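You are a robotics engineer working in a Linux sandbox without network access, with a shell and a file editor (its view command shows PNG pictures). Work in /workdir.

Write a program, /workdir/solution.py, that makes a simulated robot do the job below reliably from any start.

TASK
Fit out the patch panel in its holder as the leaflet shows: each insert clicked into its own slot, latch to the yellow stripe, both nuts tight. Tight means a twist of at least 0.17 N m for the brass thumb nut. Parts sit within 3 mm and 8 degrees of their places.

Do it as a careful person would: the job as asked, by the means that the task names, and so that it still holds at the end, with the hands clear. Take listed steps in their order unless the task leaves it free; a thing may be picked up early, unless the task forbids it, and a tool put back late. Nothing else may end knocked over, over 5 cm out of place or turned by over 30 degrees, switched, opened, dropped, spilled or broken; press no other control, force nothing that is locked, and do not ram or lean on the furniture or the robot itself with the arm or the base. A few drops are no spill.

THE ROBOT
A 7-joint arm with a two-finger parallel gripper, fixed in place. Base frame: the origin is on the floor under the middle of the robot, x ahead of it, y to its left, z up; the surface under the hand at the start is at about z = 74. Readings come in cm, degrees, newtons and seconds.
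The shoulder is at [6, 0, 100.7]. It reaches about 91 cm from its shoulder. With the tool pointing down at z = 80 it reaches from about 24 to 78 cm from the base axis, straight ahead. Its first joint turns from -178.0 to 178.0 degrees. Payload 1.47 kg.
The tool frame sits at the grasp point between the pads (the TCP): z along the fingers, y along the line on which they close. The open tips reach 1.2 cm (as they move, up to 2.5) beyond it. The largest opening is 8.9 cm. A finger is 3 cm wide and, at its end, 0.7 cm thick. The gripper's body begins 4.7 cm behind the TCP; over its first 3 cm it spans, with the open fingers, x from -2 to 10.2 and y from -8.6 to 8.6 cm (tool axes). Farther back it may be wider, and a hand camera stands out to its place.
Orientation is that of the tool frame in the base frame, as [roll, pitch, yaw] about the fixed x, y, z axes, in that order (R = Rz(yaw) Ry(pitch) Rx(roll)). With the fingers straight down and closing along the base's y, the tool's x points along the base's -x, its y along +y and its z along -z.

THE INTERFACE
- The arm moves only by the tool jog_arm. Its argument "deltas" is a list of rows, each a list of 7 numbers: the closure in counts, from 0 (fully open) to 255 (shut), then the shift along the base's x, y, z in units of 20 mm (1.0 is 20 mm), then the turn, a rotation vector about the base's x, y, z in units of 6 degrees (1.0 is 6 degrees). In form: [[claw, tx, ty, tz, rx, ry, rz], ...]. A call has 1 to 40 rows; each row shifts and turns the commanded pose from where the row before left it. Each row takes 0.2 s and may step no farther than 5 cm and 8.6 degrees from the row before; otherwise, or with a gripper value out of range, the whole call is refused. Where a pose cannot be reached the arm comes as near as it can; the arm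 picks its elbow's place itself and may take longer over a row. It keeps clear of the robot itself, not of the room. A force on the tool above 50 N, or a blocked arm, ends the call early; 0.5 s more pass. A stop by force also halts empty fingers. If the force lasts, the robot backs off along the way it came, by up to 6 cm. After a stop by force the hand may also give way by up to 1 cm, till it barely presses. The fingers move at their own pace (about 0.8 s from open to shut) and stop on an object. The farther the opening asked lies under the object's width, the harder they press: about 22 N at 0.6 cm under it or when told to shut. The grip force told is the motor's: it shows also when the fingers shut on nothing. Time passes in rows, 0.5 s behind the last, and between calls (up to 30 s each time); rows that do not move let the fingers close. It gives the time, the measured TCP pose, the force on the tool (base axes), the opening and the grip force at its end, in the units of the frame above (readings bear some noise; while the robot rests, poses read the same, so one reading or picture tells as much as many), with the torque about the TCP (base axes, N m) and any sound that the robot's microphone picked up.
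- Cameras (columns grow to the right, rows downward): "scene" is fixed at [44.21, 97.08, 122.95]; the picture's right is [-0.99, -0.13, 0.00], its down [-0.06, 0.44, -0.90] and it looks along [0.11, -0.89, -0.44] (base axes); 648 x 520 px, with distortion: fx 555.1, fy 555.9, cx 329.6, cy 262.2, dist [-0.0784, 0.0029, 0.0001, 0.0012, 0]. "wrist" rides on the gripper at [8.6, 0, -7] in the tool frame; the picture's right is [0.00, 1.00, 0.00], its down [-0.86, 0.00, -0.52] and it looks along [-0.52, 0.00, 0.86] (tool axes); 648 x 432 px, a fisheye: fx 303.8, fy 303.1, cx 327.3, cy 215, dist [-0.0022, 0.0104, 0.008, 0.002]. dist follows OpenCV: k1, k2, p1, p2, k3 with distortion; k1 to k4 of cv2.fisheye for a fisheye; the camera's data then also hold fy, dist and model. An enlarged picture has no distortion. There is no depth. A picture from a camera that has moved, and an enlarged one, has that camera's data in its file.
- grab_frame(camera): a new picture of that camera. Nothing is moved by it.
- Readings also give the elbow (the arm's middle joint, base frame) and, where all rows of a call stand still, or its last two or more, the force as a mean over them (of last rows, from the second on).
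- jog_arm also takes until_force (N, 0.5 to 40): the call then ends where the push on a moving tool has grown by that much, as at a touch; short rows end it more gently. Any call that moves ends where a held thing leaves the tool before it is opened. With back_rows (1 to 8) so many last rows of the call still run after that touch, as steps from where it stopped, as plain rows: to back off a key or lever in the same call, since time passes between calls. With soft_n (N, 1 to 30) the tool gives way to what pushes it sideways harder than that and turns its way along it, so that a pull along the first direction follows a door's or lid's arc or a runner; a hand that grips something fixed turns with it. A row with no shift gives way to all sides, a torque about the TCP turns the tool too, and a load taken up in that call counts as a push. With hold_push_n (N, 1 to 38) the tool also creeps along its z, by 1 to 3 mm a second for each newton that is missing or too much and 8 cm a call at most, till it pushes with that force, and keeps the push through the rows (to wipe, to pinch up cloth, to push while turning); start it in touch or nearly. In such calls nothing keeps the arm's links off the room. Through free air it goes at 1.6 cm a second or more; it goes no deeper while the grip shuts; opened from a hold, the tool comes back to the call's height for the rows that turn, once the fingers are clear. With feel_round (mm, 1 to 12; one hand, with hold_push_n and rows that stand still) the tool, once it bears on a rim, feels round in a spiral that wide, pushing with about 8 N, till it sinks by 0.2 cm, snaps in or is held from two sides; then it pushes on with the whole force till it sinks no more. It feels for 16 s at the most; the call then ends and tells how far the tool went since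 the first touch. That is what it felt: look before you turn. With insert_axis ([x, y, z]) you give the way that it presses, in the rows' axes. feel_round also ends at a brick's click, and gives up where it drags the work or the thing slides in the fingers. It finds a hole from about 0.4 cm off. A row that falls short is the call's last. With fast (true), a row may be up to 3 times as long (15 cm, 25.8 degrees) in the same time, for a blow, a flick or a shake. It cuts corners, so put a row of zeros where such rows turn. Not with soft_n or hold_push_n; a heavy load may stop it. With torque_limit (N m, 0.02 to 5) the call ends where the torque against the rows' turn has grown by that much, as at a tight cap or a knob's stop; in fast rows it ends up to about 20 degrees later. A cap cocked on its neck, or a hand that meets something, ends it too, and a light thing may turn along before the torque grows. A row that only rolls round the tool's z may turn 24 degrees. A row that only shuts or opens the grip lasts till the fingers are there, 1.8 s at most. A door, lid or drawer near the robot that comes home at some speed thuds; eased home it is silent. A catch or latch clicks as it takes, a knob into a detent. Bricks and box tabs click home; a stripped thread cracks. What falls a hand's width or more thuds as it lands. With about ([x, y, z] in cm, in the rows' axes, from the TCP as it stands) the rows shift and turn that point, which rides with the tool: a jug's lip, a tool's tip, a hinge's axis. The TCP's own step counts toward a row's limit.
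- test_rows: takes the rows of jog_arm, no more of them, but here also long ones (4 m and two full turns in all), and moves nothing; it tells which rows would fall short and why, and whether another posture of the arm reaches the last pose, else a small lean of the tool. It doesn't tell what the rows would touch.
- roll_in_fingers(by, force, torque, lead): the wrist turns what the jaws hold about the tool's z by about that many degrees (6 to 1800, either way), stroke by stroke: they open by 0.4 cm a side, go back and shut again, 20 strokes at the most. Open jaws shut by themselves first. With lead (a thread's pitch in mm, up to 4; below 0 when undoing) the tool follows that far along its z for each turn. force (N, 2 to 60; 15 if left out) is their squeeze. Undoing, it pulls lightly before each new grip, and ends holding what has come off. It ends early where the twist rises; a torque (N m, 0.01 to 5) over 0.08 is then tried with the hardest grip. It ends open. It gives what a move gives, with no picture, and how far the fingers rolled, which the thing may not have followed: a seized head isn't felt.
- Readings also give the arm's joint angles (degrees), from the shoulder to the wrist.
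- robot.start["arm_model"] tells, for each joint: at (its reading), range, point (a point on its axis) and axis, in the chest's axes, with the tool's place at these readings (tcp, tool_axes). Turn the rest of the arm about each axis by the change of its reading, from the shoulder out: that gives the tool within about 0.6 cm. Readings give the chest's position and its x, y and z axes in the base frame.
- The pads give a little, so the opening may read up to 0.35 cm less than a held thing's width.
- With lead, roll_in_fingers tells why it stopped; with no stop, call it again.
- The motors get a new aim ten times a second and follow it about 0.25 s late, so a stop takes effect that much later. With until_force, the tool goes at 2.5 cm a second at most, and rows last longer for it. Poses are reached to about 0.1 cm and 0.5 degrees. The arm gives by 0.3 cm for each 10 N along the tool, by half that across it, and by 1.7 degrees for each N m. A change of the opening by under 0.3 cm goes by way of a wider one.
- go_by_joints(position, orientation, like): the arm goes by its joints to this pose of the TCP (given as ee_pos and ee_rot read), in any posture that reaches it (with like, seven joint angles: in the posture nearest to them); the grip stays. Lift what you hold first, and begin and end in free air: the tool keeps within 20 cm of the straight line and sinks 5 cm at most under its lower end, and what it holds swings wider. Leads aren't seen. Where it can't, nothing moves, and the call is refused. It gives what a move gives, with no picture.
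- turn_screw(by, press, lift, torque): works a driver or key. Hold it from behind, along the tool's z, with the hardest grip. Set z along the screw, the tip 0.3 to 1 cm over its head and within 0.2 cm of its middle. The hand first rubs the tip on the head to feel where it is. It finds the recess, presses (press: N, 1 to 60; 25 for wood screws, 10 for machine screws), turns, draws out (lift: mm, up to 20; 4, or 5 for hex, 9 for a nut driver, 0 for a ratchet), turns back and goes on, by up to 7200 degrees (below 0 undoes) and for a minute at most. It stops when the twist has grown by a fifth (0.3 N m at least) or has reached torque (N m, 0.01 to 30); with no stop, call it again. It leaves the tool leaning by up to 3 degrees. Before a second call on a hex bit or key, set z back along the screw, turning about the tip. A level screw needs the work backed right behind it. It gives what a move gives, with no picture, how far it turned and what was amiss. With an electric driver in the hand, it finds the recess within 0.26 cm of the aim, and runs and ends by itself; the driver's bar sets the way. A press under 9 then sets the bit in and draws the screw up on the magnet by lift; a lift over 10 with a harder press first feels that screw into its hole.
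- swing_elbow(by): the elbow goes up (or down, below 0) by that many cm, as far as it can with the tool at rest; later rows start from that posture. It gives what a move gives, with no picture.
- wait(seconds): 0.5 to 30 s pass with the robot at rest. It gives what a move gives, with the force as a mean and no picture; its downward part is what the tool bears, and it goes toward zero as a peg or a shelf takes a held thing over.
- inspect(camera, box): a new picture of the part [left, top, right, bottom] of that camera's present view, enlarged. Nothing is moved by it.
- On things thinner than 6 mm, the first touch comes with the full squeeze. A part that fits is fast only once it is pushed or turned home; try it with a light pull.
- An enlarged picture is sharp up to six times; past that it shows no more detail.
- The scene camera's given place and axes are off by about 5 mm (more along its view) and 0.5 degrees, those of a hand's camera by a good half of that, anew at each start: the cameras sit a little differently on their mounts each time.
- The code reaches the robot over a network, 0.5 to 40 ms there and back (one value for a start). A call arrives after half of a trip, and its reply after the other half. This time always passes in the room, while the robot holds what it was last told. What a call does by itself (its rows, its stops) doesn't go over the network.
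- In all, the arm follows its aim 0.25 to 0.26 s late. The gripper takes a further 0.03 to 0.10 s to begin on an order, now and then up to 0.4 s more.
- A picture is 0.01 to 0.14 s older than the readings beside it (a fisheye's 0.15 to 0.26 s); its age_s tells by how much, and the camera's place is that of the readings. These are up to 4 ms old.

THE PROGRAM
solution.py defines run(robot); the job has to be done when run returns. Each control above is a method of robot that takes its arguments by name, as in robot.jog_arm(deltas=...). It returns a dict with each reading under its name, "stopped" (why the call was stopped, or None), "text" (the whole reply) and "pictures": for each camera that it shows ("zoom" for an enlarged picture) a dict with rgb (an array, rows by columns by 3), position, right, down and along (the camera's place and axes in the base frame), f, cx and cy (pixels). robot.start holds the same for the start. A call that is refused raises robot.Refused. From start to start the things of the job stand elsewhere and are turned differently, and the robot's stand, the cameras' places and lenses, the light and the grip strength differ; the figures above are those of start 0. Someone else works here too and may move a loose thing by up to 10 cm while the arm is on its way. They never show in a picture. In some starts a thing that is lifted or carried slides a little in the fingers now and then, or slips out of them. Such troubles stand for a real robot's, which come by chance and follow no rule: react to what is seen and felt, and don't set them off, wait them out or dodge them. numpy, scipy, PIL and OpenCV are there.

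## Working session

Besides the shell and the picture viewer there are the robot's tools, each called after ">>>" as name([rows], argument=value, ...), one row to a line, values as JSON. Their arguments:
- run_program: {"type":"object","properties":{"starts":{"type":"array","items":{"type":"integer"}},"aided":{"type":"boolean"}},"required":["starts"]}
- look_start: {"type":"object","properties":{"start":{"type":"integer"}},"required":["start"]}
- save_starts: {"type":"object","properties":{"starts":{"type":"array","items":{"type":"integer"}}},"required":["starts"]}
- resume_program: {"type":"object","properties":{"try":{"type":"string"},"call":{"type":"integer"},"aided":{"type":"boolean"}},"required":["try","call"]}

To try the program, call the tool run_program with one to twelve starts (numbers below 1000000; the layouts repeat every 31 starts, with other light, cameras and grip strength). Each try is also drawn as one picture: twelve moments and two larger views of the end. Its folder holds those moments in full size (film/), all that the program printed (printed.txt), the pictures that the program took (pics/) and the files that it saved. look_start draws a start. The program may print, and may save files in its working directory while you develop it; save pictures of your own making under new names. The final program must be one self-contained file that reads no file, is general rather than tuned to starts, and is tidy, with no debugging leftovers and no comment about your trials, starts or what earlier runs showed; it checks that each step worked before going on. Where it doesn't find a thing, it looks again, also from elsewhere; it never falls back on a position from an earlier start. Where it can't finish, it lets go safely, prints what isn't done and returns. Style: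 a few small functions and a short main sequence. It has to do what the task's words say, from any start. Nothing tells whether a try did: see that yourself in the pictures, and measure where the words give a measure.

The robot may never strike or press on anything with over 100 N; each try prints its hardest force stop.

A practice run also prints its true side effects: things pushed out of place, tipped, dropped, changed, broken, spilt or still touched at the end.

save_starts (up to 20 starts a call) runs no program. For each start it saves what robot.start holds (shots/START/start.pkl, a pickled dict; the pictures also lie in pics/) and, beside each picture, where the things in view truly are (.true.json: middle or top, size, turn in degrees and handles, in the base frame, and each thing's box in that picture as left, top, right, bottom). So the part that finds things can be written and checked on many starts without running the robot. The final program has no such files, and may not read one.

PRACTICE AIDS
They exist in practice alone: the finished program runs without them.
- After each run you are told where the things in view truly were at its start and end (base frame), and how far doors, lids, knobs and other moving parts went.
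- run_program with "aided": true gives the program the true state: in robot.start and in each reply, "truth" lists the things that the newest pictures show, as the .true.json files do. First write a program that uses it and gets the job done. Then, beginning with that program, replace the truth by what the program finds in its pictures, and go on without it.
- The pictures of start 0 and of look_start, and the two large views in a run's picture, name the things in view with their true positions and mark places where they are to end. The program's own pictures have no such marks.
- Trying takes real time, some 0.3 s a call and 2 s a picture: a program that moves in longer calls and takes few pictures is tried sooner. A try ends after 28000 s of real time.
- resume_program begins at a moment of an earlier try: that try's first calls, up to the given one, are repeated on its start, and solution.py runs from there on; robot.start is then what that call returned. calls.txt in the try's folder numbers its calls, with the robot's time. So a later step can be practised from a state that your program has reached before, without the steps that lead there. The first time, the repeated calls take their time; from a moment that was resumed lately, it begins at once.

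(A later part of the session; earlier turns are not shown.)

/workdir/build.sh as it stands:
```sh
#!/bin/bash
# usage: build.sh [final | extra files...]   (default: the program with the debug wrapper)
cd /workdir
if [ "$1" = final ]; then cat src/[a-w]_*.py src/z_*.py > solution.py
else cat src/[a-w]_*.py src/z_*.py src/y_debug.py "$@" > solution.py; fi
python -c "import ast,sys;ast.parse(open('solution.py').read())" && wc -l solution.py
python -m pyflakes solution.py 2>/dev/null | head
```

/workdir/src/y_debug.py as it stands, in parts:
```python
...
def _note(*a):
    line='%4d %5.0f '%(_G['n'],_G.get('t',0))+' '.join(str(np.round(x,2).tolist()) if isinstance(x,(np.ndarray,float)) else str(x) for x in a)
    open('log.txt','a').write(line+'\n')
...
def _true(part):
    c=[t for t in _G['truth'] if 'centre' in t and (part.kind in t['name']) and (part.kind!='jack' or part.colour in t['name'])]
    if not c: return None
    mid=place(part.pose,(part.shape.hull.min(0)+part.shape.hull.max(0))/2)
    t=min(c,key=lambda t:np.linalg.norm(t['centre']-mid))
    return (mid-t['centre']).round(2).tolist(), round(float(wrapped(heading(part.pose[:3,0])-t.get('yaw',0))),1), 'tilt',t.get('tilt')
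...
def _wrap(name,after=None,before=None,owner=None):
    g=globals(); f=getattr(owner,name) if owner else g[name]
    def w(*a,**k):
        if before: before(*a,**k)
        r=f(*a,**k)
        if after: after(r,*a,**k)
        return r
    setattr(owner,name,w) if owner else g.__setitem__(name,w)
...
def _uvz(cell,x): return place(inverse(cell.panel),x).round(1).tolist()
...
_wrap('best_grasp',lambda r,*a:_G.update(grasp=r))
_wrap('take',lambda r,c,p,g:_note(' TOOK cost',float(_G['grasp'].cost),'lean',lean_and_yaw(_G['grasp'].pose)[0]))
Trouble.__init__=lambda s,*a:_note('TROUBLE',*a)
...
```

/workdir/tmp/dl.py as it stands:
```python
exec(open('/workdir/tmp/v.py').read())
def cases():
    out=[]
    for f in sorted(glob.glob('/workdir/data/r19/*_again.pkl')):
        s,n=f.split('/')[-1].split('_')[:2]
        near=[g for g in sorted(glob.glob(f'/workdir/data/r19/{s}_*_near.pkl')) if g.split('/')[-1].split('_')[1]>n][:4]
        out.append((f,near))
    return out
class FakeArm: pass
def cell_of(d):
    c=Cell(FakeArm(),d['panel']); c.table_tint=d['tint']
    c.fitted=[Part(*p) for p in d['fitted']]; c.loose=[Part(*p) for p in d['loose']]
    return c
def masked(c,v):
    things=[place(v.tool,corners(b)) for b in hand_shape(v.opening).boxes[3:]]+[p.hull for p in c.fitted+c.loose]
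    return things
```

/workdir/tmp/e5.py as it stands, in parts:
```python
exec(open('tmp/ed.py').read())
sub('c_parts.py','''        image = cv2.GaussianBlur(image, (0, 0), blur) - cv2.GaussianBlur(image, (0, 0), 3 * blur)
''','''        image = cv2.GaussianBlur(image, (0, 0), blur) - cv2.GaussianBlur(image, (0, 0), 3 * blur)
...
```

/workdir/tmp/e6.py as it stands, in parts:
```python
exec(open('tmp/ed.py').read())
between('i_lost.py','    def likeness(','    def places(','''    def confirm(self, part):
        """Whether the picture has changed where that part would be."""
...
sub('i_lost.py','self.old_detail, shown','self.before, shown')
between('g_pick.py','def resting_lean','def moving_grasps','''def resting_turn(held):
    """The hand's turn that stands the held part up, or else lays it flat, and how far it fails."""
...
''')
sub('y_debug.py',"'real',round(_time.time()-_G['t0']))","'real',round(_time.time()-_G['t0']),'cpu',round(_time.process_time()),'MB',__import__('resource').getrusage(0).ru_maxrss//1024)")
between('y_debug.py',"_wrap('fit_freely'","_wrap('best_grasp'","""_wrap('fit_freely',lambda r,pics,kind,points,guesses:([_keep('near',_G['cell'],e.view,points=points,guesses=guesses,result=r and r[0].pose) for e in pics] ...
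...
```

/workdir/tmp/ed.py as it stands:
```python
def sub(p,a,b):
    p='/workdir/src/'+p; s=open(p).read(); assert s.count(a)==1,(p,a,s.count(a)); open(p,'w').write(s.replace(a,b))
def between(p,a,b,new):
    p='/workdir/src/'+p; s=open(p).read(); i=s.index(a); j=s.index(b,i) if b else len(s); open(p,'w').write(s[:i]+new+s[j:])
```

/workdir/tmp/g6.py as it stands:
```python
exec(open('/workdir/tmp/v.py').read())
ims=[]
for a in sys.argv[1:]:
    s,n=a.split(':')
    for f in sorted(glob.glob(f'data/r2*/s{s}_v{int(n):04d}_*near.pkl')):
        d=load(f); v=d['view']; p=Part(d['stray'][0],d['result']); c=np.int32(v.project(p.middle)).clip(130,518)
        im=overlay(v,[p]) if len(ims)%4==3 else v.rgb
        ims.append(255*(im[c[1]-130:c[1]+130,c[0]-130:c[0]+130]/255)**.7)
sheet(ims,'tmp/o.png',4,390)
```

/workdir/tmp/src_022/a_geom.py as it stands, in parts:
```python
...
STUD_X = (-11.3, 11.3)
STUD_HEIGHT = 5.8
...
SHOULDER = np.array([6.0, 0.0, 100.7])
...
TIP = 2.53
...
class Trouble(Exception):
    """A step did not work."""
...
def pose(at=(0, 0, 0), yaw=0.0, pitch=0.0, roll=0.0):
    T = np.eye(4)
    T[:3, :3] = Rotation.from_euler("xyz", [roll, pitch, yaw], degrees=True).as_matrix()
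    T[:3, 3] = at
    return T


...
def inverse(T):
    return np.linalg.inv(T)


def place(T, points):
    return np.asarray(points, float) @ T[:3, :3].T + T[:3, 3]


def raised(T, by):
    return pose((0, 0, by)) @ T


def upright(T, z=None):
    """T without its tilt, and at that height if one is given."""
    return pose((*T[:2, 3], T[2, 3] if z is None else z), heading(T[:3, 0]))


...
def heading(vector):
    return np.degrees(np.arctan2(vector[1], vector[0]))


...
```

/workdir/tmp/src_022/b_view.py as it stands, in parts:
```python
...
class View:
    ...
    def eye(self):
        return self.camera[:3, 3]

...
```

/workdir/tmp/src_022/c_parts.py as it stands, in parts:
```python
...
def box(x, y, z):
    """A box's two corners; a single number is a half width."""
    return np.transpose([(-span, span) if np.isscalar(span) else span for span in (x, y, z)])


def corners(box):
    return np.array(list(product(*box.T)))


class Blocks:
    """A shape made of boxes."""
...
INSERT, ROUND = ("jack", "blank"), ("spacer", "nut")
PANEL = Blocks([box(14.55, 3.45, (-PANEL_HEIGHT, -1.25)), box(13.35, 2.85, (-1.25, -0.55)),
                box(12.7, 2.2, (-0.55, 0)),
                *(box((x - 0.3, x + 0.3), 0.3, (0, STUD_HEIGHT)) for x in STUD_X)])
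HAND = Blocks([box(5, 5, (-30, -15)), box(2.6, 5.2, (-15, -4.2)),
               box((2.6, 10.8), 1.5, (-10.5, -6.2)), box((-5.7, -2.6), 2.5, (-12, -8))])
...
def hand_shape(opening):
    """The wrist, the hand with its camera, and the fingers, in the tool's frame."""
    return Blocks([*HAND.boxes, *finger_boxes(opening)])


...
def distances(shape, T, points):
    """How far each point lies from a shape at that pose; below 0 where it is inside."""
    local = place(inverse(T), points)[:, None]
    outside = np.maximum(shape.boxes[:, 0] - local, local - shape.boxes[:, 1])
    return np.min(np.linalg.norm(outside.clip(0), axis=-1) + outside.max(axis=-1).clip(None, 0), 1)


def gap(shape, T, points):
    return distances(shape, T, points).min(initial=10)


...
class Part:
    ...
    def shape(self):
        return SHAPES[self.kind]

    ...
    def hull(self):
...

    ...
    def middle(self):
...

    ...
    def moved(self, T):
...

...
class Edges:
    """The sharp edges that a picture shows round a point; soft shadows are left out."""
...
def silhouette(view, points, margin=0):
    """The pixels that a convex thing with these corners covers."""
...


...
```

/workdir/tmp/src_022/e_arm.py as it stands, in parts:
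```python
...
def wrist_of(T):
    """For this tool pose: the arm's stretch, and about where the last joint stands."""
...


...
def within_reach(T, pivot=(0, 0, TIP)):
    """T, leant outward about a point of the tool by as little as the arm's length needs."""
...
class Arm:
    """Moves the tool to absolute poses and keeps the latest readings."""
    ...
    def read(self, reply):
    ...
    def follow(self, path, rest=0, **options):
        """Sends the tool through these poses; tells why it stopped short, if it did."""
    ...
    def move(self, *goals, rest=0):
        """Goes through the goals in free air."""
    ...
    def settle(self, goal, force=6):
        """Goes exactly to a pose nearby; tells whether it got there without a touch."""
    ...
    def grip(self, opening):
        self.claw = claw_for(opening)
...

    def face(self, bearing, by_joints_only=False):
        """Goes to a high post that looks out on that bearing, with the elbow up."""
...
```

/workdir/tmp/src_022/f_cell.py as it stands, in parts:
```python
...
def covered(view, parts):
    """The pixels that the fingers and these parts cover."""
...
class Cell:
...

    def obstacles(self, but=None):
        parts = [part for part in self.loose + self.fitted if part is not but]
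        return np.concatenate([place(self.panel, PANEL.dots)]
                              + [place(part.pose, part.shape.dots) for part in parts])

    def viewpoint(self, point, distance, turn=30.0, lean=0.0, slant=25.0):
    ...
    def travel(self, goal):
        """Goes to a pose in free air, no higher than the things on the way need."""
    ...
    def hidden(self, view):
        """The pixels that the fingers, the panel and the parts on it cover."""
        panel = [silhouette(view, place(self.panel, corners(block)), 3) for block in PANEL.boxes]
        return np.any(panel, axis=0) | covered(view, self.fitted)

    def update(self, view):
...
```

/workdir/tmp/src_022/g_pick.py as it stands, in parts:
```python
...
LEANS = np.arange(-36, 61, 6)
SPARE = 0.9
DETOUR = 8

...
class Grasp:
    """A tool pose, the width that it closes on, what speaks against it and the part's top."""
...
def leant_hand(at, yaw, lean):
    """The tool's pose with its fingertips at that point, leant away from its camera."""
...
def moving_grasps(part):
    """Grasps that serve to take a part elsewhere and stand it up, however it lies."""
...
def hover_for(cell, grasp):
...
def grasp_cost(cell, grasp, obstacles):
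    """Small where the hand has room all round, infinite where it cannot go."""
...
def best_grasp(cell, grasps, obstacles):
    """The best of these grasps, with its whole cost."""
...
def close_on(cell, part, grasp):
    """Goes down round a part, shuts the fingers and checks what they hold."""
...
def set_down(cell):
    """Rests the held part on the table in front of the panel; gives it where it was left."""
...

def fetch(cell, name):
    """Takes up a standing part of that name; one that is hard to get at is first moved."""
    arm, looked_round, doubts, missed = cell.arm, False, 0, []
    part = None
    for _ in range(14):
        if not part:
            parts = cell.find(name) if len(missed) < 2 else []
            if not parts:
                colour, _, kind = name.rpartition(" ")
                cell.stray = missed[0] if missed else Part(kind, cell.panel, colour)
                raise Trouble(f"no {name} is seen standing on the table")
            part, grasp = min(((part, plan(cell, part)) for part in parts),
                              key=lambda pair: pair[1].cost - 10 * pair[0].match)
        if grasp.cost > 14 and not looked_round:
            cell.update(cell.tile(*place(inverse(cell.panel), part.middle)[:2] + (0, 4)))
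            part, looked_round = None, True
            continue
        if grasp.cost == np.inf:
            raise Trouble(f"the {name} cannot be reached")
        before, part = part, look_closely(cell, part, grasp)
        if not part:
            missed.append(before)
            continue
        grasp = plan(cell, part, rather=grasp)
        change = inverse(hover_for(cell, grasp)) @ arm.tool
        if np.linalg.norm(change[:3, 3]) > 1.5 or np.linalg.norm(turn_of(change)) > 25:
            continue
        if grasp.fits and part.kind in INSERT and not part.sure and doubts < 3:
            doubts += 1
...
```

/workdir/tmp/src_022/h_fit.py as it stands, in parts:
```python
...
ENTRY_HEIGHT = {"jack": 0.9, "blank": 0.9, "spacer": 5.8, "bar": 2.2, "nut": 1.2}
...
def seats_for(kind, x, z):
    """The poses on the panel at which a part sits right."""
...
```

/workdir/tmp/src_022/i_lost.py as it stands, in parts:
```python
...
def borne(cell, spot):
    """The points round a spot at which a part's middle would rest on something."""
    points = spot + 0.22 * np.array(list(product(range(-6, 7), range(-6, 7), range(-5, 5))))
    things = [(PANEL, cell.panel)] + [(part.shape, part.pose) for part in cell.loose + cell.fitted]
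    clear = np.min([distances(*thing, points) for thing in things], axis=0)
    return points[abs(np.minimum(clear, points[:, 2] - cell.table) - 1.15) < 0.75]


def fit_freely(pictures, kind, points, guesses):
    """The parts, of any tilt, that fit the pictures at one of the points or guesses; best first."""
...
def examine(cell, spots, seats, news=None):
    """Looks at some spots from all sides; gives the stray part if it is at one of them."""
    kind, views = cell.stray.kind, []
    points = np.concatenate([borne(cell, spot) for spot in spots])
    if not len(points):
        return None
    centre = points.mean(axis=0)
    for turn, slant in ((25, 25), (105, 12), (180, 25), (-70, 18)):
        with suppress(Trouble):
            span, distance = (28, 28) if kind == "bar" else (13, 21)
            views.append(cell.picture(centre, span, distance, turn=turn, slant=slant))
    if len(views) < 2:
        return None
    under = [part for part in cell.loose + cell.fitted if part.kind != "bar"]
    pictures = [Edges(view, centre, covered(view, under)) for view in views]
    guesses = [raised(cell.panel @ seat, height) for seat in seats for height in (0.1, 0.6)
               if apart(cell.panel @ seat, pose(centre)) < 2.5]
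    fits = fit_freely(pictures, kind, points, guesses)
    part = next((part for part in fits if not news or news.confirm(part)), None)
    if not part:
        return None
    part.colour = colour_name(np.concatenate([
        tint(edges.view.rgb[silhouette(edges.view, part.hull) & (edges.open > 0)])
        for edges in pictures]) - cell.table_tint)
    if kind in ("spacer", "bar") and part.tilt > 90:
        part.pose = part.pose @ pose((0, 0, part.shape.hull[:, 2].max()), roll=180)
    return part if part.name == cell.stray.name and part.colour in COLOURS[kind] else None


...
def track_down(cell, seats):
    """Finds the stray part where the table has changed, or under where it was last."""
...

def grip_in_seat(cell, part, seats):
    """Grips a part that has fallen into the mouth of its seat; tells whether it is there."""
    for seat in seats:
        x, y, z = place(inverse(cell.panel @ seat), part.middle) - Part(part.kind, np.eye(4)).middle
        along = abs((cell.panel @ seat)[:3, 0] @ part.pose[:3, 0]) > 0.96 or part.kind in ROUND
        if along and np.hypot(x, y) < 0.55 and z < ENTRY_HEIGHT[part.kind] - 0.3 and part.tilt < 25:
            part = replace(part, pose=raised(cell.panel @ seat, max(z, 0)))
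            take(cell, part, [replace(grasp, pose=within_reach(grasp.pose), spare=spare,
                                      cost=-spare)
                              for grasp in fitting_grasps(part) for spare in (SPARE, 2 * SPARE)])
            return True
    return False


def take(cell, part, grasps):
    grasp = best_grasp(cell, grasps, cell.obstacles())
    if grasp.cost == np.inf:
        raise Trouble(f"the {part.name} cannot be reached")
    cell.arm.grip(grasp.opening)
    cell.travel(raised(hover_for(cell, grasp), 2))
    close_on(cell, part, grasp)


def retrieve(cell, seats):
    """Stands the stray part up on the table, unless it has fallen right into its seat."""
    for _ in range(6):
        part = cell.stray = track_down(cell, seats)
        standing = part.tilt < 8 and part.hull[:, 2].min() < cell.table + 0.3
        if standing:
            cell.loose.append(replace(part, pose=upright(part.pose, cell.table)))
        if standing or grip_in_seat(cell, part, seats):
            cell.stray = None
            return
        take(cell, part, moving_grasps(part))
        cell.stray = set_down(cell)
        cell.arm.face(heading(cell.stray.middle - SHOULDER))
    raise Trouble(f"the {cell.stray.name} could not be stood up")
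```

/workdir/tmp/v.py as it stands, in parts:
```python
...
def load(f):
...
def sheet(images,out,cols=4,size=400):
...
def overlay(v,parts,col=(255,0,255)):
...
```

```bash
cd /workdir && for s in 204 205; do echo "== $s"; grep -E "STEP|TROUBLE|DROPPED|FREE FIT| EX |TOOK|set down|tight|NEWS" data/r22/s${s}_log.txt | cut -c1-150 | tail -42 | head -26; done; for s in 199 203; do echo == $s; grep -E "STEP|TROUBLE|DROPPED|FREE FIT| EX |TOOK|set down|tight|NEWS" data/r22/s${s}_log.txt | cut -c1-150 | sed -n '/STEP bar/,$p'; done; cat tmp/common.py
```

```text
== 204
 102   247  set down [-6.0, -21.0, -1.1] tilt 90.06 ([-0.42, 0.44, 0.05], -4.0, 'tilt', 90)
 114   274   FREE FIT [-5.6, -20.5, -0.9] tilt 90 m 0.63 w 415 4 views
 114   274  EX [-6.0, -21.0] blank ([0.04, 0.02, 0.25], 179.7, 'tilt', 90)
 120   315  TOOK cost 11.14 lean [-22.54, 19.8, 0.0]
 126   330  set down [-9.0, -21.0, -1.0] tilt 0.19 ([0.19, -0.08, 0.09], 178.8, 'tilt', 0)
 138   356   FREE FIT [-9.2, -21.1, -1.0] tilt 1 m 0.61 w 326 4 views
 138   356  EX [-9.0, -21.0] blank ([0.05, 0.09, 0.09], -0.3, 'tilt', 0)
 138   356 STEP blank -3.75
 156   410 STEP blank 6.25
 176   440 STEP spacer -11.3
 193   476 STEP spacer 11.3
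 200   509 DROPPED spacer row 8 of 8
 201   511 TROUBLE the fingers are empty
 206   519  NEWS [-20.9, 0.1] [[-14.7, -9.4]]
 215   541   FREE FIT [-14.8, -9.6, -0.5] tilt 0 m 0.79 w 259 4 views
 215   541  EX [-14.7, -9.4] spacer ([-0.02, -0.0, -0.01], 117.8, 'tilt', 0)
 215   541 STEP spacer 11.3
 236   581 STEP bar -11.3
 243   610 DROPPED bar row 18 of 16
 244   612 TROUBLE the fingers are empty
 249   618  NEWS [-21.0, 0.1] []
 258   641   FREE FIT [-0.4, 1.7, -1.0] tilt 28 m 0.42 w 968 4 views
 258   641  EX [-11.3, 0.1] bar ([1.7, 0.53, -5.02], 2.0, 'tilt', 0)
 258   641 TROUBLE the bar cannot be reached
 266   683  EX [-11.7, 1.5] None None
 269   697  NEWS [-21.0, 0.1] []
== 205
  35    92 STEP red jack -1.25
  55   133 STEP yellow jack -6.25
  76   189 STEP blank -3.75
  86   209 DROPPED blank row 23 of 21
  87   211 TROUBLE the fingers are empty
  92   222  NEWS [0.0, -0.0] [[25.9, 16.0], [-3.6, 0.3]]
 101   251  EX [25.9, 16.0] None None
 109   291   FREE FIT [-3.5, -0.2, 0.7] tilt 69 m 0.48 w 262 4 views
 109   291  EX [-3.6, 0.3] blank ([-0.05, 0.01, 0.06], 2.8, 'tilt', 66)
 109   291 TROUBLE the blank cannot be reached
 112   324  NEWS [0.0, -0.0] [[-3.6, 0.4]]
 121   347   FREE FIT [-3.6, -0.2, 0.7] tilt 69 m 0.50 w 273 4 views
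 121   347  EX [-3.6, 0.4] blank ([-0.05, 0.03, 0.07], 2.8, 'tilt', 66)
 121   347 TROUBLE the blank cannot be reached
 124   380  NEWS [0.0, -0.0] [[25.6, 15.6], [-3.6, 0.4]]
 133   408  EX [25.6, 15.6] None None
 141   444   FREE FIT [-3.5, -0.2, 0.7] tilt 67 m 0.47 w 262 4 views
 141   444  EX [-3.6, 0.4] blank ([-0.08, -0.01, 0.04], 1.1, 'tilt', 66)
 141   444 TROUBLE the blank cannot be reached
 144   478  NEWS [0.0, -0.0] [[25.3, 15.6], [-3.5, 0.4]]
 153   506  EX [25.3, 15.6] None None
 161   543   FREE FIT [-3.6, -0.3, 0.7] tilt 65 m 0.51 w 255 4 views
 161   543  EX [-3.5, 0.4] blank ([-0.11, 0.02, 0.01], -0.9, 'tilt', 66)
 161   543 TROUBLE the blank cannot be reached
 164   576  NEWS [0.0, -0.0] [[-3.6, 0.4]]
 173   598   FREE FIT [-3.5, -0.2, 0.7] tilt 68 m 0.47 w 250 4 views
== 199
 355   909 STEP bar -11.3
 362   926 DROPPED bar row 5 of 8
 363   928 TROUBLE the fingers are empty
 368   934  NEWS [21.0, -0.1] [[10.6, -6.9], [6.6, -6.6], [3.5, -6.6]]
 376   955   FREE FIT [-0.8, -6.7, -1.7] tilt 1 m 0.69 w 1425 4 views
 376   955  EX [10.6, -6.9] bar ([0.04, -0.01, -0.01], -0.2, 'tilt', 180)
 376   955 STEP bar -11.3
 398  1000 STEP nut -11.3
 406  1012 DROPPED nut row 2 of 9
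 407  1014 TROUBLE the fingers are empty
 412  1020  NEWS [-20.9, -0.0] [[-21.9, -8.6]]
 421  1042   FREE FIT [-22.0, -8.5, -1.6] tilt 180 m 0.83 w 387 4 views
 421  1042  EX [-21.9, -8.6] nut ([0.04, -0.01, -0.02], 56.4, 'tilt', 180)
 428  1067  TOOK cost 39.92 lean [-3.38, -4.96, -0.0]
 433  1080  set down [-21.1, -9.0, -0.9] tilt 114.59 ([0.14, 2.37, 0.64], 152.5, 'tilt', 0)
 444  1105  EX [-21.1, -9.0] None None
 447  1119  NEWS [-20.9, -0.0] [[-18.8, -9.2]]
 456  1141   FREE FIT [-18.7, -9.2, -1.5] tilt 4 m 0.78 w 258 4 views
 456  1141  EX [-18.8, -9.2] nut ([-0.02, 0.01, 0.03], 97.8, 'tilt', 0)
 456  1141 STEP nut -11.3
 530  1264  tight True 0.24
 532  1265 STEP nut 11.3
 558  1347 DROPPED nut row 22 of 27
 559  1349 TROUBLE the fingers are empty
 564  1355  NEWS [21.1, -0.1] [[26.8, -1.2], [14.2, -11.0], [24.2, -5.9]]
 573  1377  EX [26.8, -1.2] None None
 581  1404   FREE FIT [14.6, -10.6, -0.8] tilt 80 m 0.39 w 57 4 views
 581  1404  EX [14.2, -11.0] None None
 589  1432   FREE FIT [24.4, -5.5, -1.5] tilt 4 m 0.81 w 215 4 views
 589  1432  EX [24.2, -5.9] nut ([0.06, 0.05, -0.01], 178.9, 'tilt', 0)
 589  1432 STEP nut 11.3
 658  1564  tight True 0.26
== 203
 289   810 STEP bar -11.3
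 296   823 DROPPED bar row 10 of 7
 297   824 TROUBLE the fingers are empty
 302   831  NEWS [21.0, -0.0] []
 310   852   FREE FIT [0.0, -0.0, 4.1] tilt 0 m 0.39 w 571 4 views
 310   852  EX [11.3, -0.1] bar ([0.01, 0.12, 0.06], -180.0, 'tilt', 0)
 318   876  TOOK cost -1.49 lean [0.0, -0.0, 0.0]
 318   876 STEP bar -11.3
 322   880 STEP nut -11.3
 335   912 DROPPED nut row 5 of 10
 336   914 TROUBLE the fingers are empty
 341   921  NEWS [0.0, 0.0] [[3.1, -11.1]]
 350   943   FREE FIT [3.2, -11.0, -1.6] tilt 3 m 0.82 w 260 4 views
 350   943  EX [3.1, -11.1] nut ([-0.04, 0.02, 0.04], 1.2, 'tilt', 0)
 350   943 STEP nut -11.3
 423  1085  tight True 0.16
 425  1087 STEP nut 11.3
 433  1136 DROPPED nut row 13 of 10
 434  1138 TROUBLE the fingers are empty
 439  1144  NEWS [21.1, -0.0] [[17.9, -8.9]]
 448  1166   FREE FIT [17.9, -8.8, -1.6] tilt 2 m 0.80 w 265 4 views
 448  1166  EX [17.9, -8.9] nut ([-0.04, 0.13, 0.03], 144.9, 'tilt', 0)
 448  1166 STEP nut 11.3
 519  1287  tight True 0.11
import sys,glob,pickle,json,time; sys.path.insert(0,'/workdir')
exec(''.join(open(f).read() for f in sorted(glob.glob('/workdir/src/[a-w]_*.py'))))
TR=pickle.load(open('/workdir/tmp/truth.pkl','rb'))
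def survey(s): return pickle.load(open(f'/workdir/data/survey_{s}.pkl','rb'))
STARTS=sorted(int(f.split('_')[-1][:-4]) for f in glob.glob('/workdir/data/survey_*.pkl'))
```

```bash
cd /workdir && ls data/r22 | grep -E "s20[34]_v0(249|258|302|310)"; cat > tmp/h1.py <<'E'
exec(open('/workdir/tmp/v.py').read())
ims=[]
for s,a,n in((204,249,258),(203,302,310)):
    d=load(glob.glob(f'data/r22/s{s}_v{a:04d}_*again.pkl')[0]); ims+=[d['before']['pic']['rgb'],d['view'].rgb]
    for f in sorted(glob.glob(f'data/r22/s{s}_v{n:04d}_*near.pkl'))[::2]:
        d=load(f); v=d['view']; ims.append(overlay(v,[Part('bar',d['result'])]))
sheet(ims,'tmp/o.png',4,400)
E
OMP_NUM_THREADS=1 python tmp/h1.py
```

```text
s203_v0302_044_again.pkl
s203_v0310_045_near.pkl
s203_v0310_046_near.pkl
s203_v0310_047_near.pkl
s203_v0310_048_near.pkl
s204_v0249_034_again.pkl
s204_v0258_035_near.pkl
s204_v0258_036_near.pkl
s204_v0258_037_near.pkl
s204_v0258_038_near.pkl
s204_v0310_054_near.pkl
s204_v0310_055_near.pkl
s204_v0310_056_near.pkl
s204_v0310_057_near.pkl
```

View /workdir/tmp/o.png

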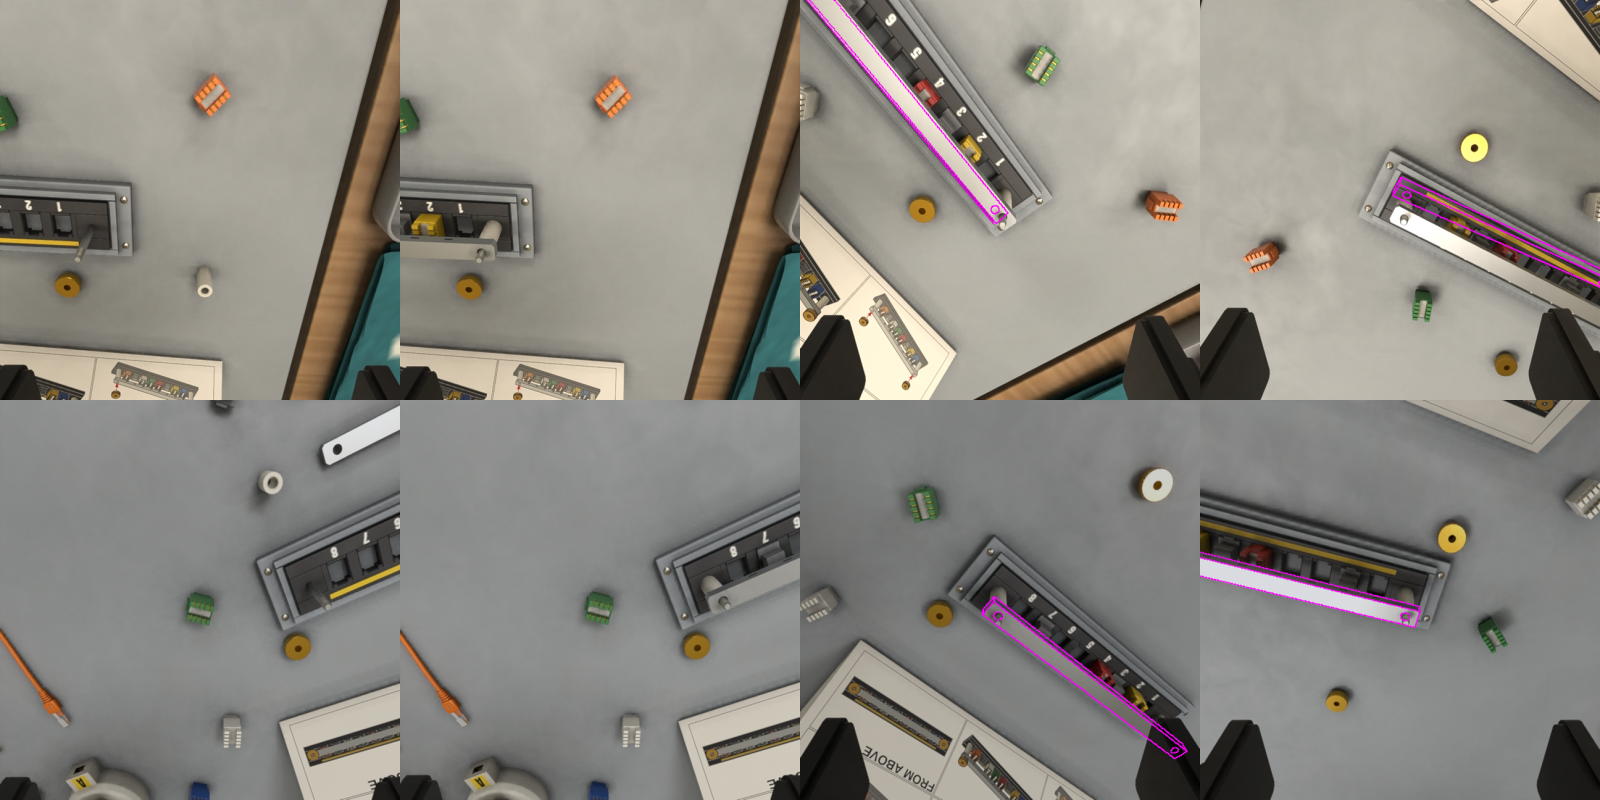

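```bash
cd /workdir && OMP_NUM_THREADS=1 python tmp/g6.py 198:156 205:109; cat tmp/g1.py | head -40
```

```text
exec(open('/workdir/tmp/dl.py').read())
C=cases(); d=load(C[0][0]); c=cell_of(d); c.arm.tool=d['tool']; c.arm.width=2.0
spot=place(c.panel,(5,-12,-2.2)); c.loose=[p for p in c.loose if np.linalg.norm(p.middle-spot)>6]
for kind,pitch,roll in (('jack',90,0),('jack',0,90),('jack',0,-95),('jack',180,0),('blank',100,0),('blank',0,110),('blank',180,0),('spacer',90,0),('nut',180,0),('nut',40,0),('nut',90,0),('bar',0,90)):
    p=Part(kind,pose(yaw=20)@pose(pitch=pitch,roll=roll)); p=p.moved(pose(spot-(*p.middle[:2],p.hull[:,2].min())))
    s=f'{kind} {pitch} {roll}:'
    for it in range(5):
        t0=time.time(); G=moving_grasps(p); t1=time.time(); g=best_grasp(c,G,c.obstacles()); t2=time.time()
        if g.cost==np.inf: s+=' INF'; break
        c.held=p.moved(inverse(g.pose)); c.arm.width=round(g.width,1); c.arm.tool=g.pose
        r=place_to_rest(c); t3=time.time()
        if r.cost==np.inf: s+=' NOREST'; break
        p=c.held.moved(r.pose)
        s+=' | n%d c%.1f w%.1f lean %.0f->%.0f rest %.1f tilt %.0f (%.0f,%.0f,%.0f s)'%(len(G),g.cost,g.width,np.linalg.norm(lean_and_yaw(g.pose)[0]),np.linalg.norm(lean_and_yaw(r.pose)[0]),r.cost,p.tilt,t1-t0,t2-t1,t3-t2)
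        if p.tilt<SETTLES[kind]: break
        # falls flat
        ax=unit(np.cross(p.pose[:3,2],(0,0,1))); want=180 if p.tilt>(150 if kind!='nut' else 100) else 90
        p=p.moved(nudge([*p.middle,*(ax*(p.tilt-want))])@pose(-p.middle)); p=p.moved(pose((0,0,c.table-p.hull[:,2].min())))
    print(s,flush=True)
```

View /workdir/tmp/o.png

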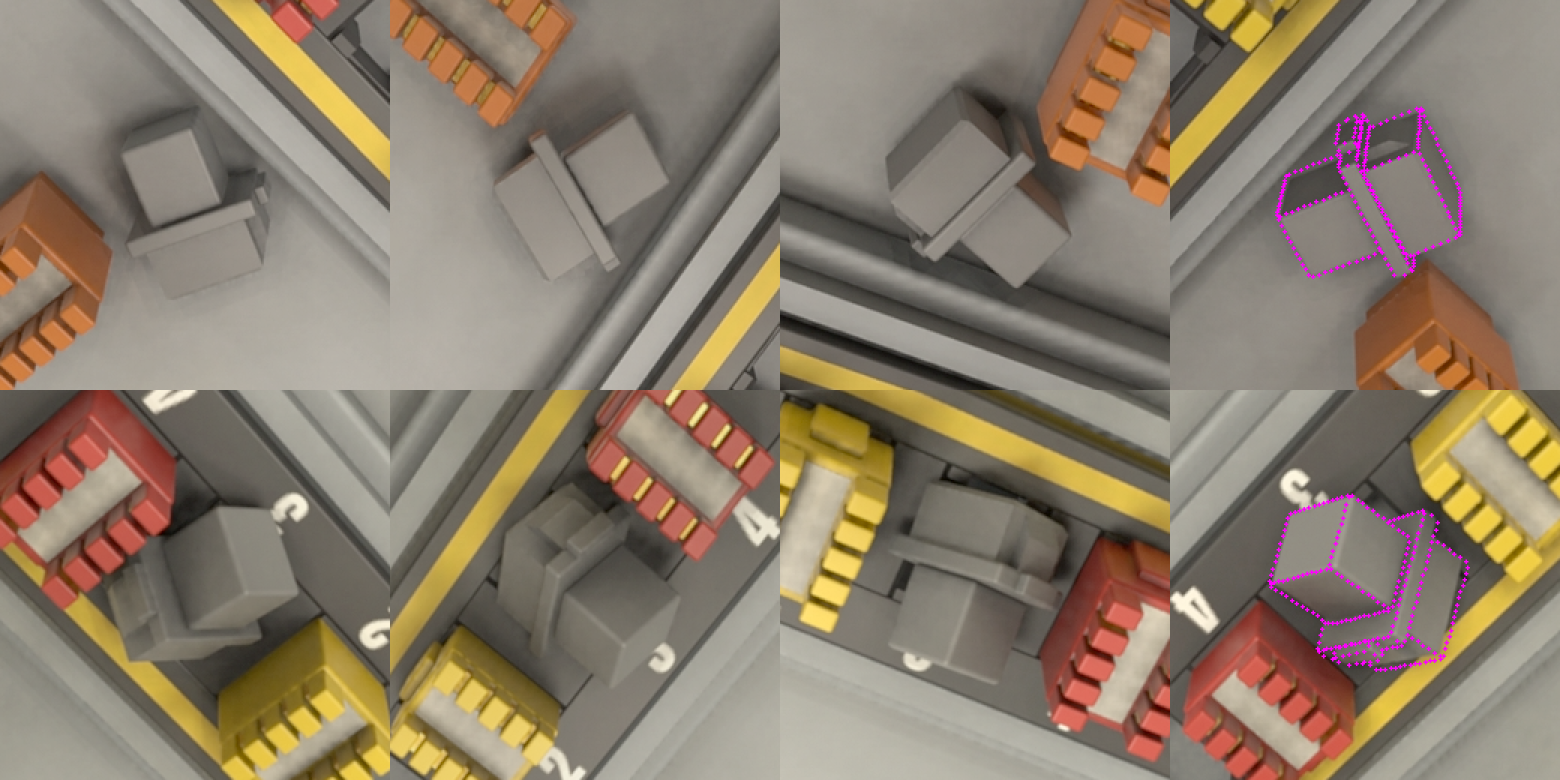

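```bash
cd /workdir && cat > tmp/e30.py <<'E'
exec(open('tmp/ed.py').read())
sub('c_parts.py','''                box(12.7, 2.2, (-0.55, 0)),
                *(box((x - 0.3, x + 0.3), 0.3, (0, STUD_HEIGHT)) for x in STUD_X)])
''','''                box(12.7, 2.2, (-0.55, 0))])
STUDS = Blocks([box((x - 0.3, x + 0.3), 0.3, (0, STUD_HEIGHT)) for x in STUD_X])
''')
sub('f_cell.py','''    def obstacles(self, but=None):
        parts = [part for part in self.loose + self.fitted if part is not but]
        return np.concatenate([place(self.panel, PANEL.dots)]
                              + [place(part.pose, part.shape.dots) for part in parts])
''','''    def things(self, but=None):
        """The shape and the pose of all that is known to be there."""
        return ([(shape, self.panel) for shape in (PANEL, STUDS) if shape is not but]
                + [(part.shape, part.pose) for part in self.loose + self.fitted if part is not but])

    def obstacles(self, but=None):
        return np.concatenate([place(T, shape.dots) for shape, T in self.things(but)])
''')
sub('f_cell.py','''        panel = [silhouette(view, place(self.panel, corners(block)), 3) for block in PANEL.boxes]
''','''        panel = [silhouette(view, place(self.panel, corners(block)), 3)
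                 for block in (*PANEL.boxes, *STUDS.boxes)]
''')
sub('i_lost.py','''    things = [(PANEL, cell.panel)] + [(part.shape, part.pose) for part in cell.loose + cell.fitted]
    clear = np.min([distances(*thing, points) for thing in things], axis=0)
''','''    clear = np.min([distances(*thing, points) for thing in cell.things()], axis=0)
''')
sub('i_lost.py','''    under = [part for part in cell.loose + cell.fitted if part.kind != "bar"]
    pictures = [Edges(view, centre, covered(view, under)) for view in views]
''','''    known = [part for part in cell.loose + cell.fitted if "bar" not in (kind, part.kind)]
    pictures = [Edges(view, centre, covered(view, known)) for view in views]
''')
sub('i_lost.py','''    fits = fit_freely(pictures, kind, points, guesses)
''','''    fits = [part for part in fit_freely(pictures, kind, points, guesses)
            if min(gap(PANEL, cell.panel, [part.middle]), part.middle[2] - cell.table) > 0.15]
''')
E
python tmp/e30.py; cat > tmp/h2.py <<'E'
exec(open('/workdir/tmp/dl.py').read())
import collections
G=collections.defaultdict(list)
for f in sorted(glob.glob('data/r2[12]/*near.pkl')):
    G[tuple(f.split('_')[:2])].append(f)
for k,fs in G.items():
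    d=pickle.load(open(fs[0],'rb'))
    if d['stray'][0]!='bar': continue
    ds=[load(f) for f in fs]; c=cell_of(d); pts=d['points']; centre=pts.mean(0)
    pics=[Edges(x['view'],centre,covered(x['view'],[])) for x in ds]
    t0=time.time(); fits=fit_freely(pics,'bar',pts,d['guesses'])
    tr=[t for t in d['truth'] if 'bar' in t['name']]
    print(k,'true',tr and place(inverse(c.panel),tr[0]['centre']).round(1),tr and tr[0].get('tilt'),'%.0fs'%(time.time()-t0))
    last=None
    for p in fits[:12]:
        if last is not None and np.linalg.norm(p.middle-last)<.5: continue
        last=p.middle
        print('    ',place(inverse(c.panel),p.middle).round(1),'tilt %.0f m %.2f w %.0f gap %.2f'%(p.tilt,p.match,p.weight,gap(PANEL,c.panel,[p.middle])))
E
OMP_NUM_THREADS=1 python tmp/h2.py 2>&1 | head -80
```

```text
Traceback (most recent call last):
  File "/workdir/tmp/h2.py", line 9, in <module>
    ds=[load(f) for f in fs]; c=cell_of(d); pts=d['points']; centre=pts.mean(0)
                                                ~^^^^^^^^^^
KeyError: 'points'
```

```bash
cd /workdir && sed -i "s/if d\['stray'\]\[0\]!='bar': continue/if d['stray'][0]!='bar' or 'points' not in d: continue/" tmp/h2.py && OMP_NUM_THREADS=1 python tmp/h2.py 2>&1 | head -80
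```

```text
('data/r22/s199', 'v0376') true [-0.8 -6.8 -1.7] 180 9s
     [-0.8 -6.7 -1.7] tilt 1 m 0.69 w 1425 gap 3.27
     [-0.8 -6.7 -1.2] tilt 4 m 0.65 w 1147 gap 3.25
     [-0.7 -6.5 -2.3] tilt 12 m 0.55 w 995 gap 3.06
     [-0.8 -6.8 -1.4] tilt 31 m 0.49 w 845 gap 3.38
     [-0.8 -6.5 -0.9] tilt 94 m 0.47 w 523 gap 3.08
     [-0.8 -6.6 -1.8] tilt 94 m 0.47 w 498 gap 3.10
     [-0.7 -6.6 -0.2] tilt 63 m 0.38 w 446 gap 3.32
     [-0.4 -6.5  1.7] tilt 19 m 0.39 w 434 gap 4.27
('data/r22/s202', 'v0305') true [ -4.  -10.9  -1.8] 0 12s
('data/r22/s202', 'v0313') true [ -4.  -10.9  -1.8] 0 10s
     [ -4.  -11.   -1.7] tilt 0 m 0.67 w 1456 gap 7.50
     [ -4.  -11.   -1.1] tilt 4 m 0.69 w 1140 gap 7.52
     [ -3.9 -10.8  -3.1] tilt 8 m 0.41 w 889 gap 7.45
     [ -4.  -11.   -1.7] tilt 110 m 0.53 w 870 gap 7.51
     [ -4.1 -10.9  -0.7] tilt 57 m 0.46 w 789 gap 7.45
     [ -4.  -10.9  -1.5] tilt 54 m 0.43 w 738 gap 7.41
     [ -3.7 -10.8   1.3] tilt 16 m 0.53 w 732 gap 7.79
     [ -4.  -10.9  -3.1] tilt 105 m 0.39 w 576 gap 7.55
     [ -4.  -10.9  -0.3] tilt 66 m 0.42 w 538 gap 7.50
     [ -3.7 -10.7   1.7] tilt 86 m 0.49 w 508 gap 7.84
     [ -4.  -10.8  -0.2] tilt 90 m 0.42 w 492 gap 7.46
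('data/r22/s203', 'v0310') true [ 0.1 -0.   4. ] 0 11s
     [ 0. -0.  4.] tilt 1 m 0.49 w 1144 gap 4.02
     [0.4 1.6 0.3] tilt 38 m 0.48 w 634 gap 0.31
     [1.1 0.2 4.2] tilt 40 m 0.37 w 391 gap 4.21
('data/r22/s204', 'v0258') true [ 0.1 -0.   4. ] 0 11s
     [ 0.1 -0.   4.1] tilt 1 m 0.66 w 1237 gap 4.08
     [-0.5  1.7 -1.2] tilt 29 m 0.46 w 1183 gap -0.05
     [-0.4  1.6 -0. ] tilt 32 m 0.51 w 925 gap -0.00
     [-0.5  1.7 -1.5] tilt 36 m 0.48 w 875 gap -0.28
     [-0.9  0.2  4. ] tilt 33 m 0.39 w 803 gap 4.03
     [-0.7  0.3  3.2] tilt 32 m 0.39 w 727 gap 3.22
('data/r22/s204', 'v0266') true [ 0.1 -0.   4. ] 0 8s
('data/r22/s204', 'v0278') true [ 0.1 -0.   4. ] 0 10s
     [ 0.1 -0.   4.1] tilt 3 m 0.58 w 1089 gap 4.06
     [-0.4  1.5  0. ] tilt 31 m 0.46 w 867 gap 0.05
     [-0.5  1.5  2. ] tilt 39 m 0.40 w 369 gap 2.02
     [-0.7  3.1 -1.5] tilt 51 m 0.41 w 267 gap -0.22
('data/r22/s204', 'v0294') true [0.1 0.1 4. ] 0 10s
     [0.1 0.1 4.1] tilt 2 m 0.49 w 1126 gap 4.08
     [-0.5  1.7 -1.5] tilt 8 m 0.48 w 820 gap -0.20
     [-0.4  1.5  0.3] tilt 30 m 0.41 w 817 gap 0.31
('data/r22/s204', 'v0310') true [ 0. -0.  4.] 0 9s
     [ 0.  -0.1  4.1] tilt 2 m 0.54 w 1122 gap 4.11
     [-0.4  1.6  0.1] tilt 33 m 0.46 w 788 gap 0.07
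     [-0.7  0.3  3.2] tilt 36 m 0.38 w 534 gap 3.24
     [-0.7  3.2 -1.5] tilt 50 m 0.39 w 226 gap -0.29
     [-0.6 -0.   0.8] tilt 89 m 0.38 w 205 gap 0.76
('data/r22/s204', 'v0326') true [ 0.1 -0.   4. ] 0 9s
     [ 0.1 -0.1  4.1] tilt 2 m 0.54 w 1108 gap 4.06
     [-0.3  1.6  0. ] tilt 34 m 0.53 w 784 gap 0.01
     [-0.6  1.7 -1.8] tilt 49 m 0.42 w 673 gap -0.44
     [-0.4  1.6  0.4] tilt 53 m 0.50 w 549 gap 0.44
     [-0.4  1.4  1.7] tilt 35 m 0.41 w 517 gap 1.67
     [-0.7  3.  -1.6] tilt 50 m 0.41 w 295 gap -0.33
```

```bash
cd /workdir && cat > tmp/e31.py <<'E'
exec(open('tmp/ed.py').read())
sub('g_pick.py','''def fetch(cell, name):
''','''def shoves(cell, part):
    """Ways to push a part 3 cm with the fingertips: their cost, the shift and the tool's poses."""
    obstacles, dots = cell.obstacles(but=part), place(part.pose, part.shape.dots)
    for way, yaw, height in product(range(0, 360, 15), range(0, 360, 90), (-0.3, 0.3)):
        step = place(cell.panel @ pose(yaw=way), (1, 0, 0)) - cell.panel[:3, 3]
        T = leant_hand(part.middle + (0, 0, height), heading(step) + yaw, 0)
        back = next(by for by in np.arange(1, 20, 0.2)
                    if gap(hand_shape(AJAR), pose(-by * step) @ T, dots) > 0.3)
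        path = [within_reach(pose(by * step) @ T) for by in np.linspace(0, 3.3, 5) - back]
        rooms = [gap(part.shape, pose(by * step) @ part.pose, obstacles) for by in (1, 2, 3)]
        cost = max(grasp_cost(cell, Grasp(T, 0, spare=AJAR), obstacles) for T in path)
        yield cost - 4 * min(rooms[-1], 2) - 20 * min(*rooms, 0), 3 * step, path


def shove(cell, part):
    """Pushes a part that no grasp reaches towards free room; gives it where it should be now."""
    arm = cell.arm
    cost, shift, path = min(shoves(cell, part), key=lambda option: option[0])
    if cost == np.inf:
        raise Trouble(f"the {part.name} cannot be reached")
    arm.grip(AJAR)
    cell.travel(within_reach(raised(path[0], 5)))
    if arm.settle(raised(path[0], 3), force=4) and arm.settle(path[0], force=4):
        arm.shift(path[-1], 6, step=0.3)
    arm.move(within_reach(raised(arm.aim, 5)))
    return part.moved(pose(shift))


def fetch(cell, name):
''')
sub('g_pick.py','''        if grasp.cost == np.inf:
            raise Trouble(f"the {name} cannot be reached")
''','''        if grasp.cost == np.inf:
            part.pose, part = shove(cell, part).pose, None
            continue
''')
sub('g_pick.py','SPARE = 0.9\n','SPARE, AJAR = 0.9, 0.1\n')
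between('i_lost.py','def grip_in_seat',None,'''def grip_in_seat(cell, part, seats):
    """Grips a part that has fallen into the mouth of its seat; tells whether it is there."""
    for seat in seats:
        x, y, z = place(inverse(cell.panel @ seat), part.middle) - Part(part.kind, np.eye(4)).middle
        along = abs((cell.panel @ seat)[:3, 0] @ part.pose[:3, 0]) > 0.96 or part.kind in ROUND
        if along and np.hypot(x, y) < 0.55 and z < ENTRY_HEIGHT[part.kind] - 0.3 and part.tilt < 25:
            part = replace(part, pose=raised(cell.panel @ seat, max(z, 0)))
            grasps = [replace(grasp, pose=within_reach(grasp.pose), spare=spare, cost=-spare)
                      for grasp in fitting_grasps(part) for spare in (SPARE, 2 * SPARE)]
            return take(cell, part, grasps, cell.obstacles(but=STUDS))
    return False


def take(cell, part, grasps, obstacles):
    """Takes up a part with the best of these grasps; tells whether any of them has room."""
    grasp = best_grasp(cell, grasps, obstacles)
    if grasp.cost < np.inf:
        cell.arm.grip(grasp.opening)
        cell.travel(raised(hover_for(cell, grasp), 2))
        close_on(cell, part, grasp)
    return grasp.cost < np.inf


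def retrieve(cell, seats):
    """Stands the stray part up on the table, unless it has fallen right into its seat."""
    for _ in range(7):
        part = cell.stray = track_down(cell, seats)
        standing = part.tilt < 8 and part.hull[:, 2].min() < cell.table + 0.3
        if standing:
            cell.loose.append(replace(part, pose=upright(part.pose, cell.table)))
        if standing or grip_in_seat(cell, part, seats):
            cell.stray = None
            return
        taken = take(cell, part, moving_grasps(part), cell.obstacles())
        cell.stray = set_down(cell) if taken else shove(cell, part)
        cell.arm.face(heading(cell.stray.middle - SHOULDER))
    raise Trouble(f"the {cell.stray.name} could not be stood up")


''')
sub('y_debug.py',"_wrap('take',lambda r,c,p,g:","_wrap('shove',lambda r,c,p:_note(' SHOVED',_uvz(c,p.middle),'to',_uvz(c,r.middle),_true(r)))\n_wrap('take',lambda r,c,p,g,o:")
E
python tmp/e31.py; cat > tmp/h3.py <<'E'
exec(open('/workdir/tmp/dl.py').read())
for s,n in ((198,156),(205,109),(201,234),(202,356),(200,306)):
    d=load(sorted(glob.glob(f'data/r22/s{s}_v{n:04d}_*near.pkl'))[0]); c=cell_of(d); c.arm.tool=d['tool']; c.arm.width=2
    p=Part(d['stray'][0],d['result'])
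    if p.kind=='blank':
        t0=time.time(); o=sorted(shoves(c,p),key=lambda o:o[0]); print(s,'%.1fs'%(time.time()-t0))
        for cost,sh,path in o[:5]: print('   %.1f'%cost,(sh@c.panel[:3,:3]).round(1),place(inverse(c.panel)@path[0],(0,0,TIP)).round(1),round(heading((inverse(c.panel)@path[0])[:3,0])))
    else:
        if p.tilt>90: p.pose=p.pose@pose((0,0,p.shape.hull[:,2].max()),roll=180)
        take=lambda c,p,g,o:best_grasp(c,g,o).cost
        print(s,p.kind,grip_in_seat(c,p,seats_for(p.kind,-11.3,{'nut':4.6,'spacer':0}[p.kind])))
E
OMP_NUM_THREADS=1 python tmp/h3.py
```

```text
198 5.4s
   inf [3. 0. 0.] [-7.1  4.7 -1.7] 0
   inf [3. 0. 0.] [-6.9  4.7 -1.1] 0
   inf [3. 0. 0.] [-6.9  4.7 -1.7] 90
   inf [3. 0. 0.] [-6.3  4.7 -1.1] 90
   inf [3. 0. 0.] [-7.1  4.7 -1.7] -180
205 6.2s
   inf [3. 0. 0.] [-6.9 -0.2  0.4] 0
   inf [3. 0. 0.] [-6.3 -0.2  1. ] 0
   inf [3. 0. 0.] [-6.1 -0.2  0.4] 90
   inf [3. 0. 0.] [-5.7 -0.2  1. ] 90
   inf [3. 0. 0.] [-6.9 -0.2  0.4] -180
201 spacer -1.592786996583268
202 nut -0.3288369612034081
200 spacer -1.5902451979456866
```

```bash
cd /workdir && cat > tmp/h4.py <<'E'
exec(open('/workdir/tmp/dl.py').read())
for s,n in ((198,156),(205,109)):
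    d=load(sorted(glob.glob(f'data/r22/s{s}_v{n:04d}_*near.pkl'))[0]); c=cell_of(d); c.arm.tool=d['tool']; c.arm.width=2
    p=Part(d['stray'][0],d['result']); ob=c.obstacles(); rows=[]
    for cost,sh,path in shoves(c,p):
        rooms=[gap(hand_shape(AJAR),T,ob) for T in path]
        rows.append((min(rooms),np.round(rooms,2),(sh@c.panel[:3,:3]).round(1),place(inverse(c.panel)@path[0],(0,0,TIP)).round(1),round(heading((inverse(c.panel)@path[0])[:3,0])),np.round(wrist_of(path[0]),1)))
    print(s,[(q.name,place(inverse(c.panel),q.middle).round(1)) for q in c.loose if np.linalg.norm(q.middle-p.middle)<9])
    for r in sorted(rows,key=lambda r:-r[0])[:6]: print('  ',*r[1:])
E
OMP_NUM_THREADS=1 python tmp/h4.py
```

```text
198 [('orange jack', array([-2.5,  6.5, -0.5]))]
   [-0.15 -0.21 -0.24 -0.21 -0.04] [ 1.5 -2.6  0. ] [-5.   7.  -1.1] -150 [ 64.2 -99.3]
   [-0.15 -0.21 -0.24 -0.21 -0.04] [ 1.5 -2.6  0. ] [-5.   7.  -1.1] 30 [64.2 80.7]
   [ 0.36  0.37  0.37 -0.   -0.25] [3. 0. 0.] [-7.1  4.7 -1.7] 0 [ 64.2 112.9]
   [ 0.36  0.37  0.37 -0.   -0.25] [3. 0. 0.] [-7.1  4.7 -1.7] -180 [ 64.2 -67.1]
   [ 0.81  0.23 -0.15 -0.3  -0.3 ] [ 2.6 -1.5  0. ] [-5.8  5.9 -1.1] -120 [  64.1 -128.4]
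   [ 1.   0.8  0.2 -0.2 -0.3] [ 2.6 -1.5  0. ] [-6.5  6.3 -1.7] -120 [  64.1 -128. ]
205 [('green jack', array([-5.4,  7.7, -0.5])), ('bar', array([-2.8, -8.8, -1.7])), ('blank', array([ 0.2,  6.5, -1. ]))]
   [ 1.03  0.73  0.12 -0.   -0.  ] [-0.  3.  0.] [-3.5 -3.4  1. ] 90 [51.  24.9]
   [ 1.03  0.73  0.12 -0.   -0.  ] [-0.  3.  0.] [-3.5 -3.4  1. ] -90 [  51.  -155.1]
   [ 0.99  0.56 -0.   -0.   -0.  ] [ 0. -3.  0.] [-3.5  3.2  1. ] -90 [  57.1 -157.6]
   [ 0.99  0.56 -0.   -0.   -0.  ] [ 0. -3.  0.] [-3.5  3.2  1. ] 90 [57.1 22.4]
   [ 0.43  0.43  0.06 -0.02 -0.02] [-0.  3.  0.] [-3.5 -3.6  0.4] 90 [50.8 25. ]
   [ 0.5   0.43 -0.02 -0.02 -0.02] [-0.  3.  0.] [-3.5 -3.2  0.4] -180 [ 51.2 -65.2]
```

```bash
cd /workdir && cat > tmp/x_drag.py <<'E'

def run(robot):
    arm=Arm(robot)
    def truth(): return [t for t in robot.grab_frame(camera='scene')['truth'] if 'centre' in t]
    def get(name): return [t for t in truth() if t['name']==name][0]
    T0=truth(); print([t['name'] for t in T0])
    arm.face(0,True)
    names=[t['name'] for t in T0 if any(k in t['name'] for k in('jack','blank','spacer','nut','bar')) and np.hypot(t['centre'][0]-6,t['centre'][1])<62]
    pick=[]
    for k in('jack','blank','spacer','nut','bar'):
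        pick+=[n for n in names if k in n][:1]
    arm.grip(0.1)
    for name in pick:
        for way in (0,90,200):
            t=get(name); c=np.array(t['centre']); top=t['foot_top_z'][1]
            T=leant_hand((c[0],c[1],top+.6),heading(c-SHOULDER)+210,0)
            arm.move(raised(arm.aim,max(90-arm.aim[2,3],0)),raised(T,90-T[2,3]),raised(T,2),rest=3)
            arm.settle(T); hit=arm.shift(raised(T,-1.5),2,step=.2)
            s=place(pose(yaw=way),(1,0,0))
            st=arm.follow([pose(s*b)@arm.aim for b in np.arange(1,11)*.3],rest=1,hold_push_n=3)
            f=arm.force; arm.aim=arm.tool; arm.move(raised(arm.tool,4))
            u=get(name); print(name,way,'hit',bool(hit),st,'F',f,'tilt',t.get('tilt'),'->',u.get('tilt'),'moved',((np.array(u['centre'])-c)@pose(yaw=way)[:3,:3]).round(1))
E
./build.sh tmp/x_drag.py
```

```text
1734 solution.py
```

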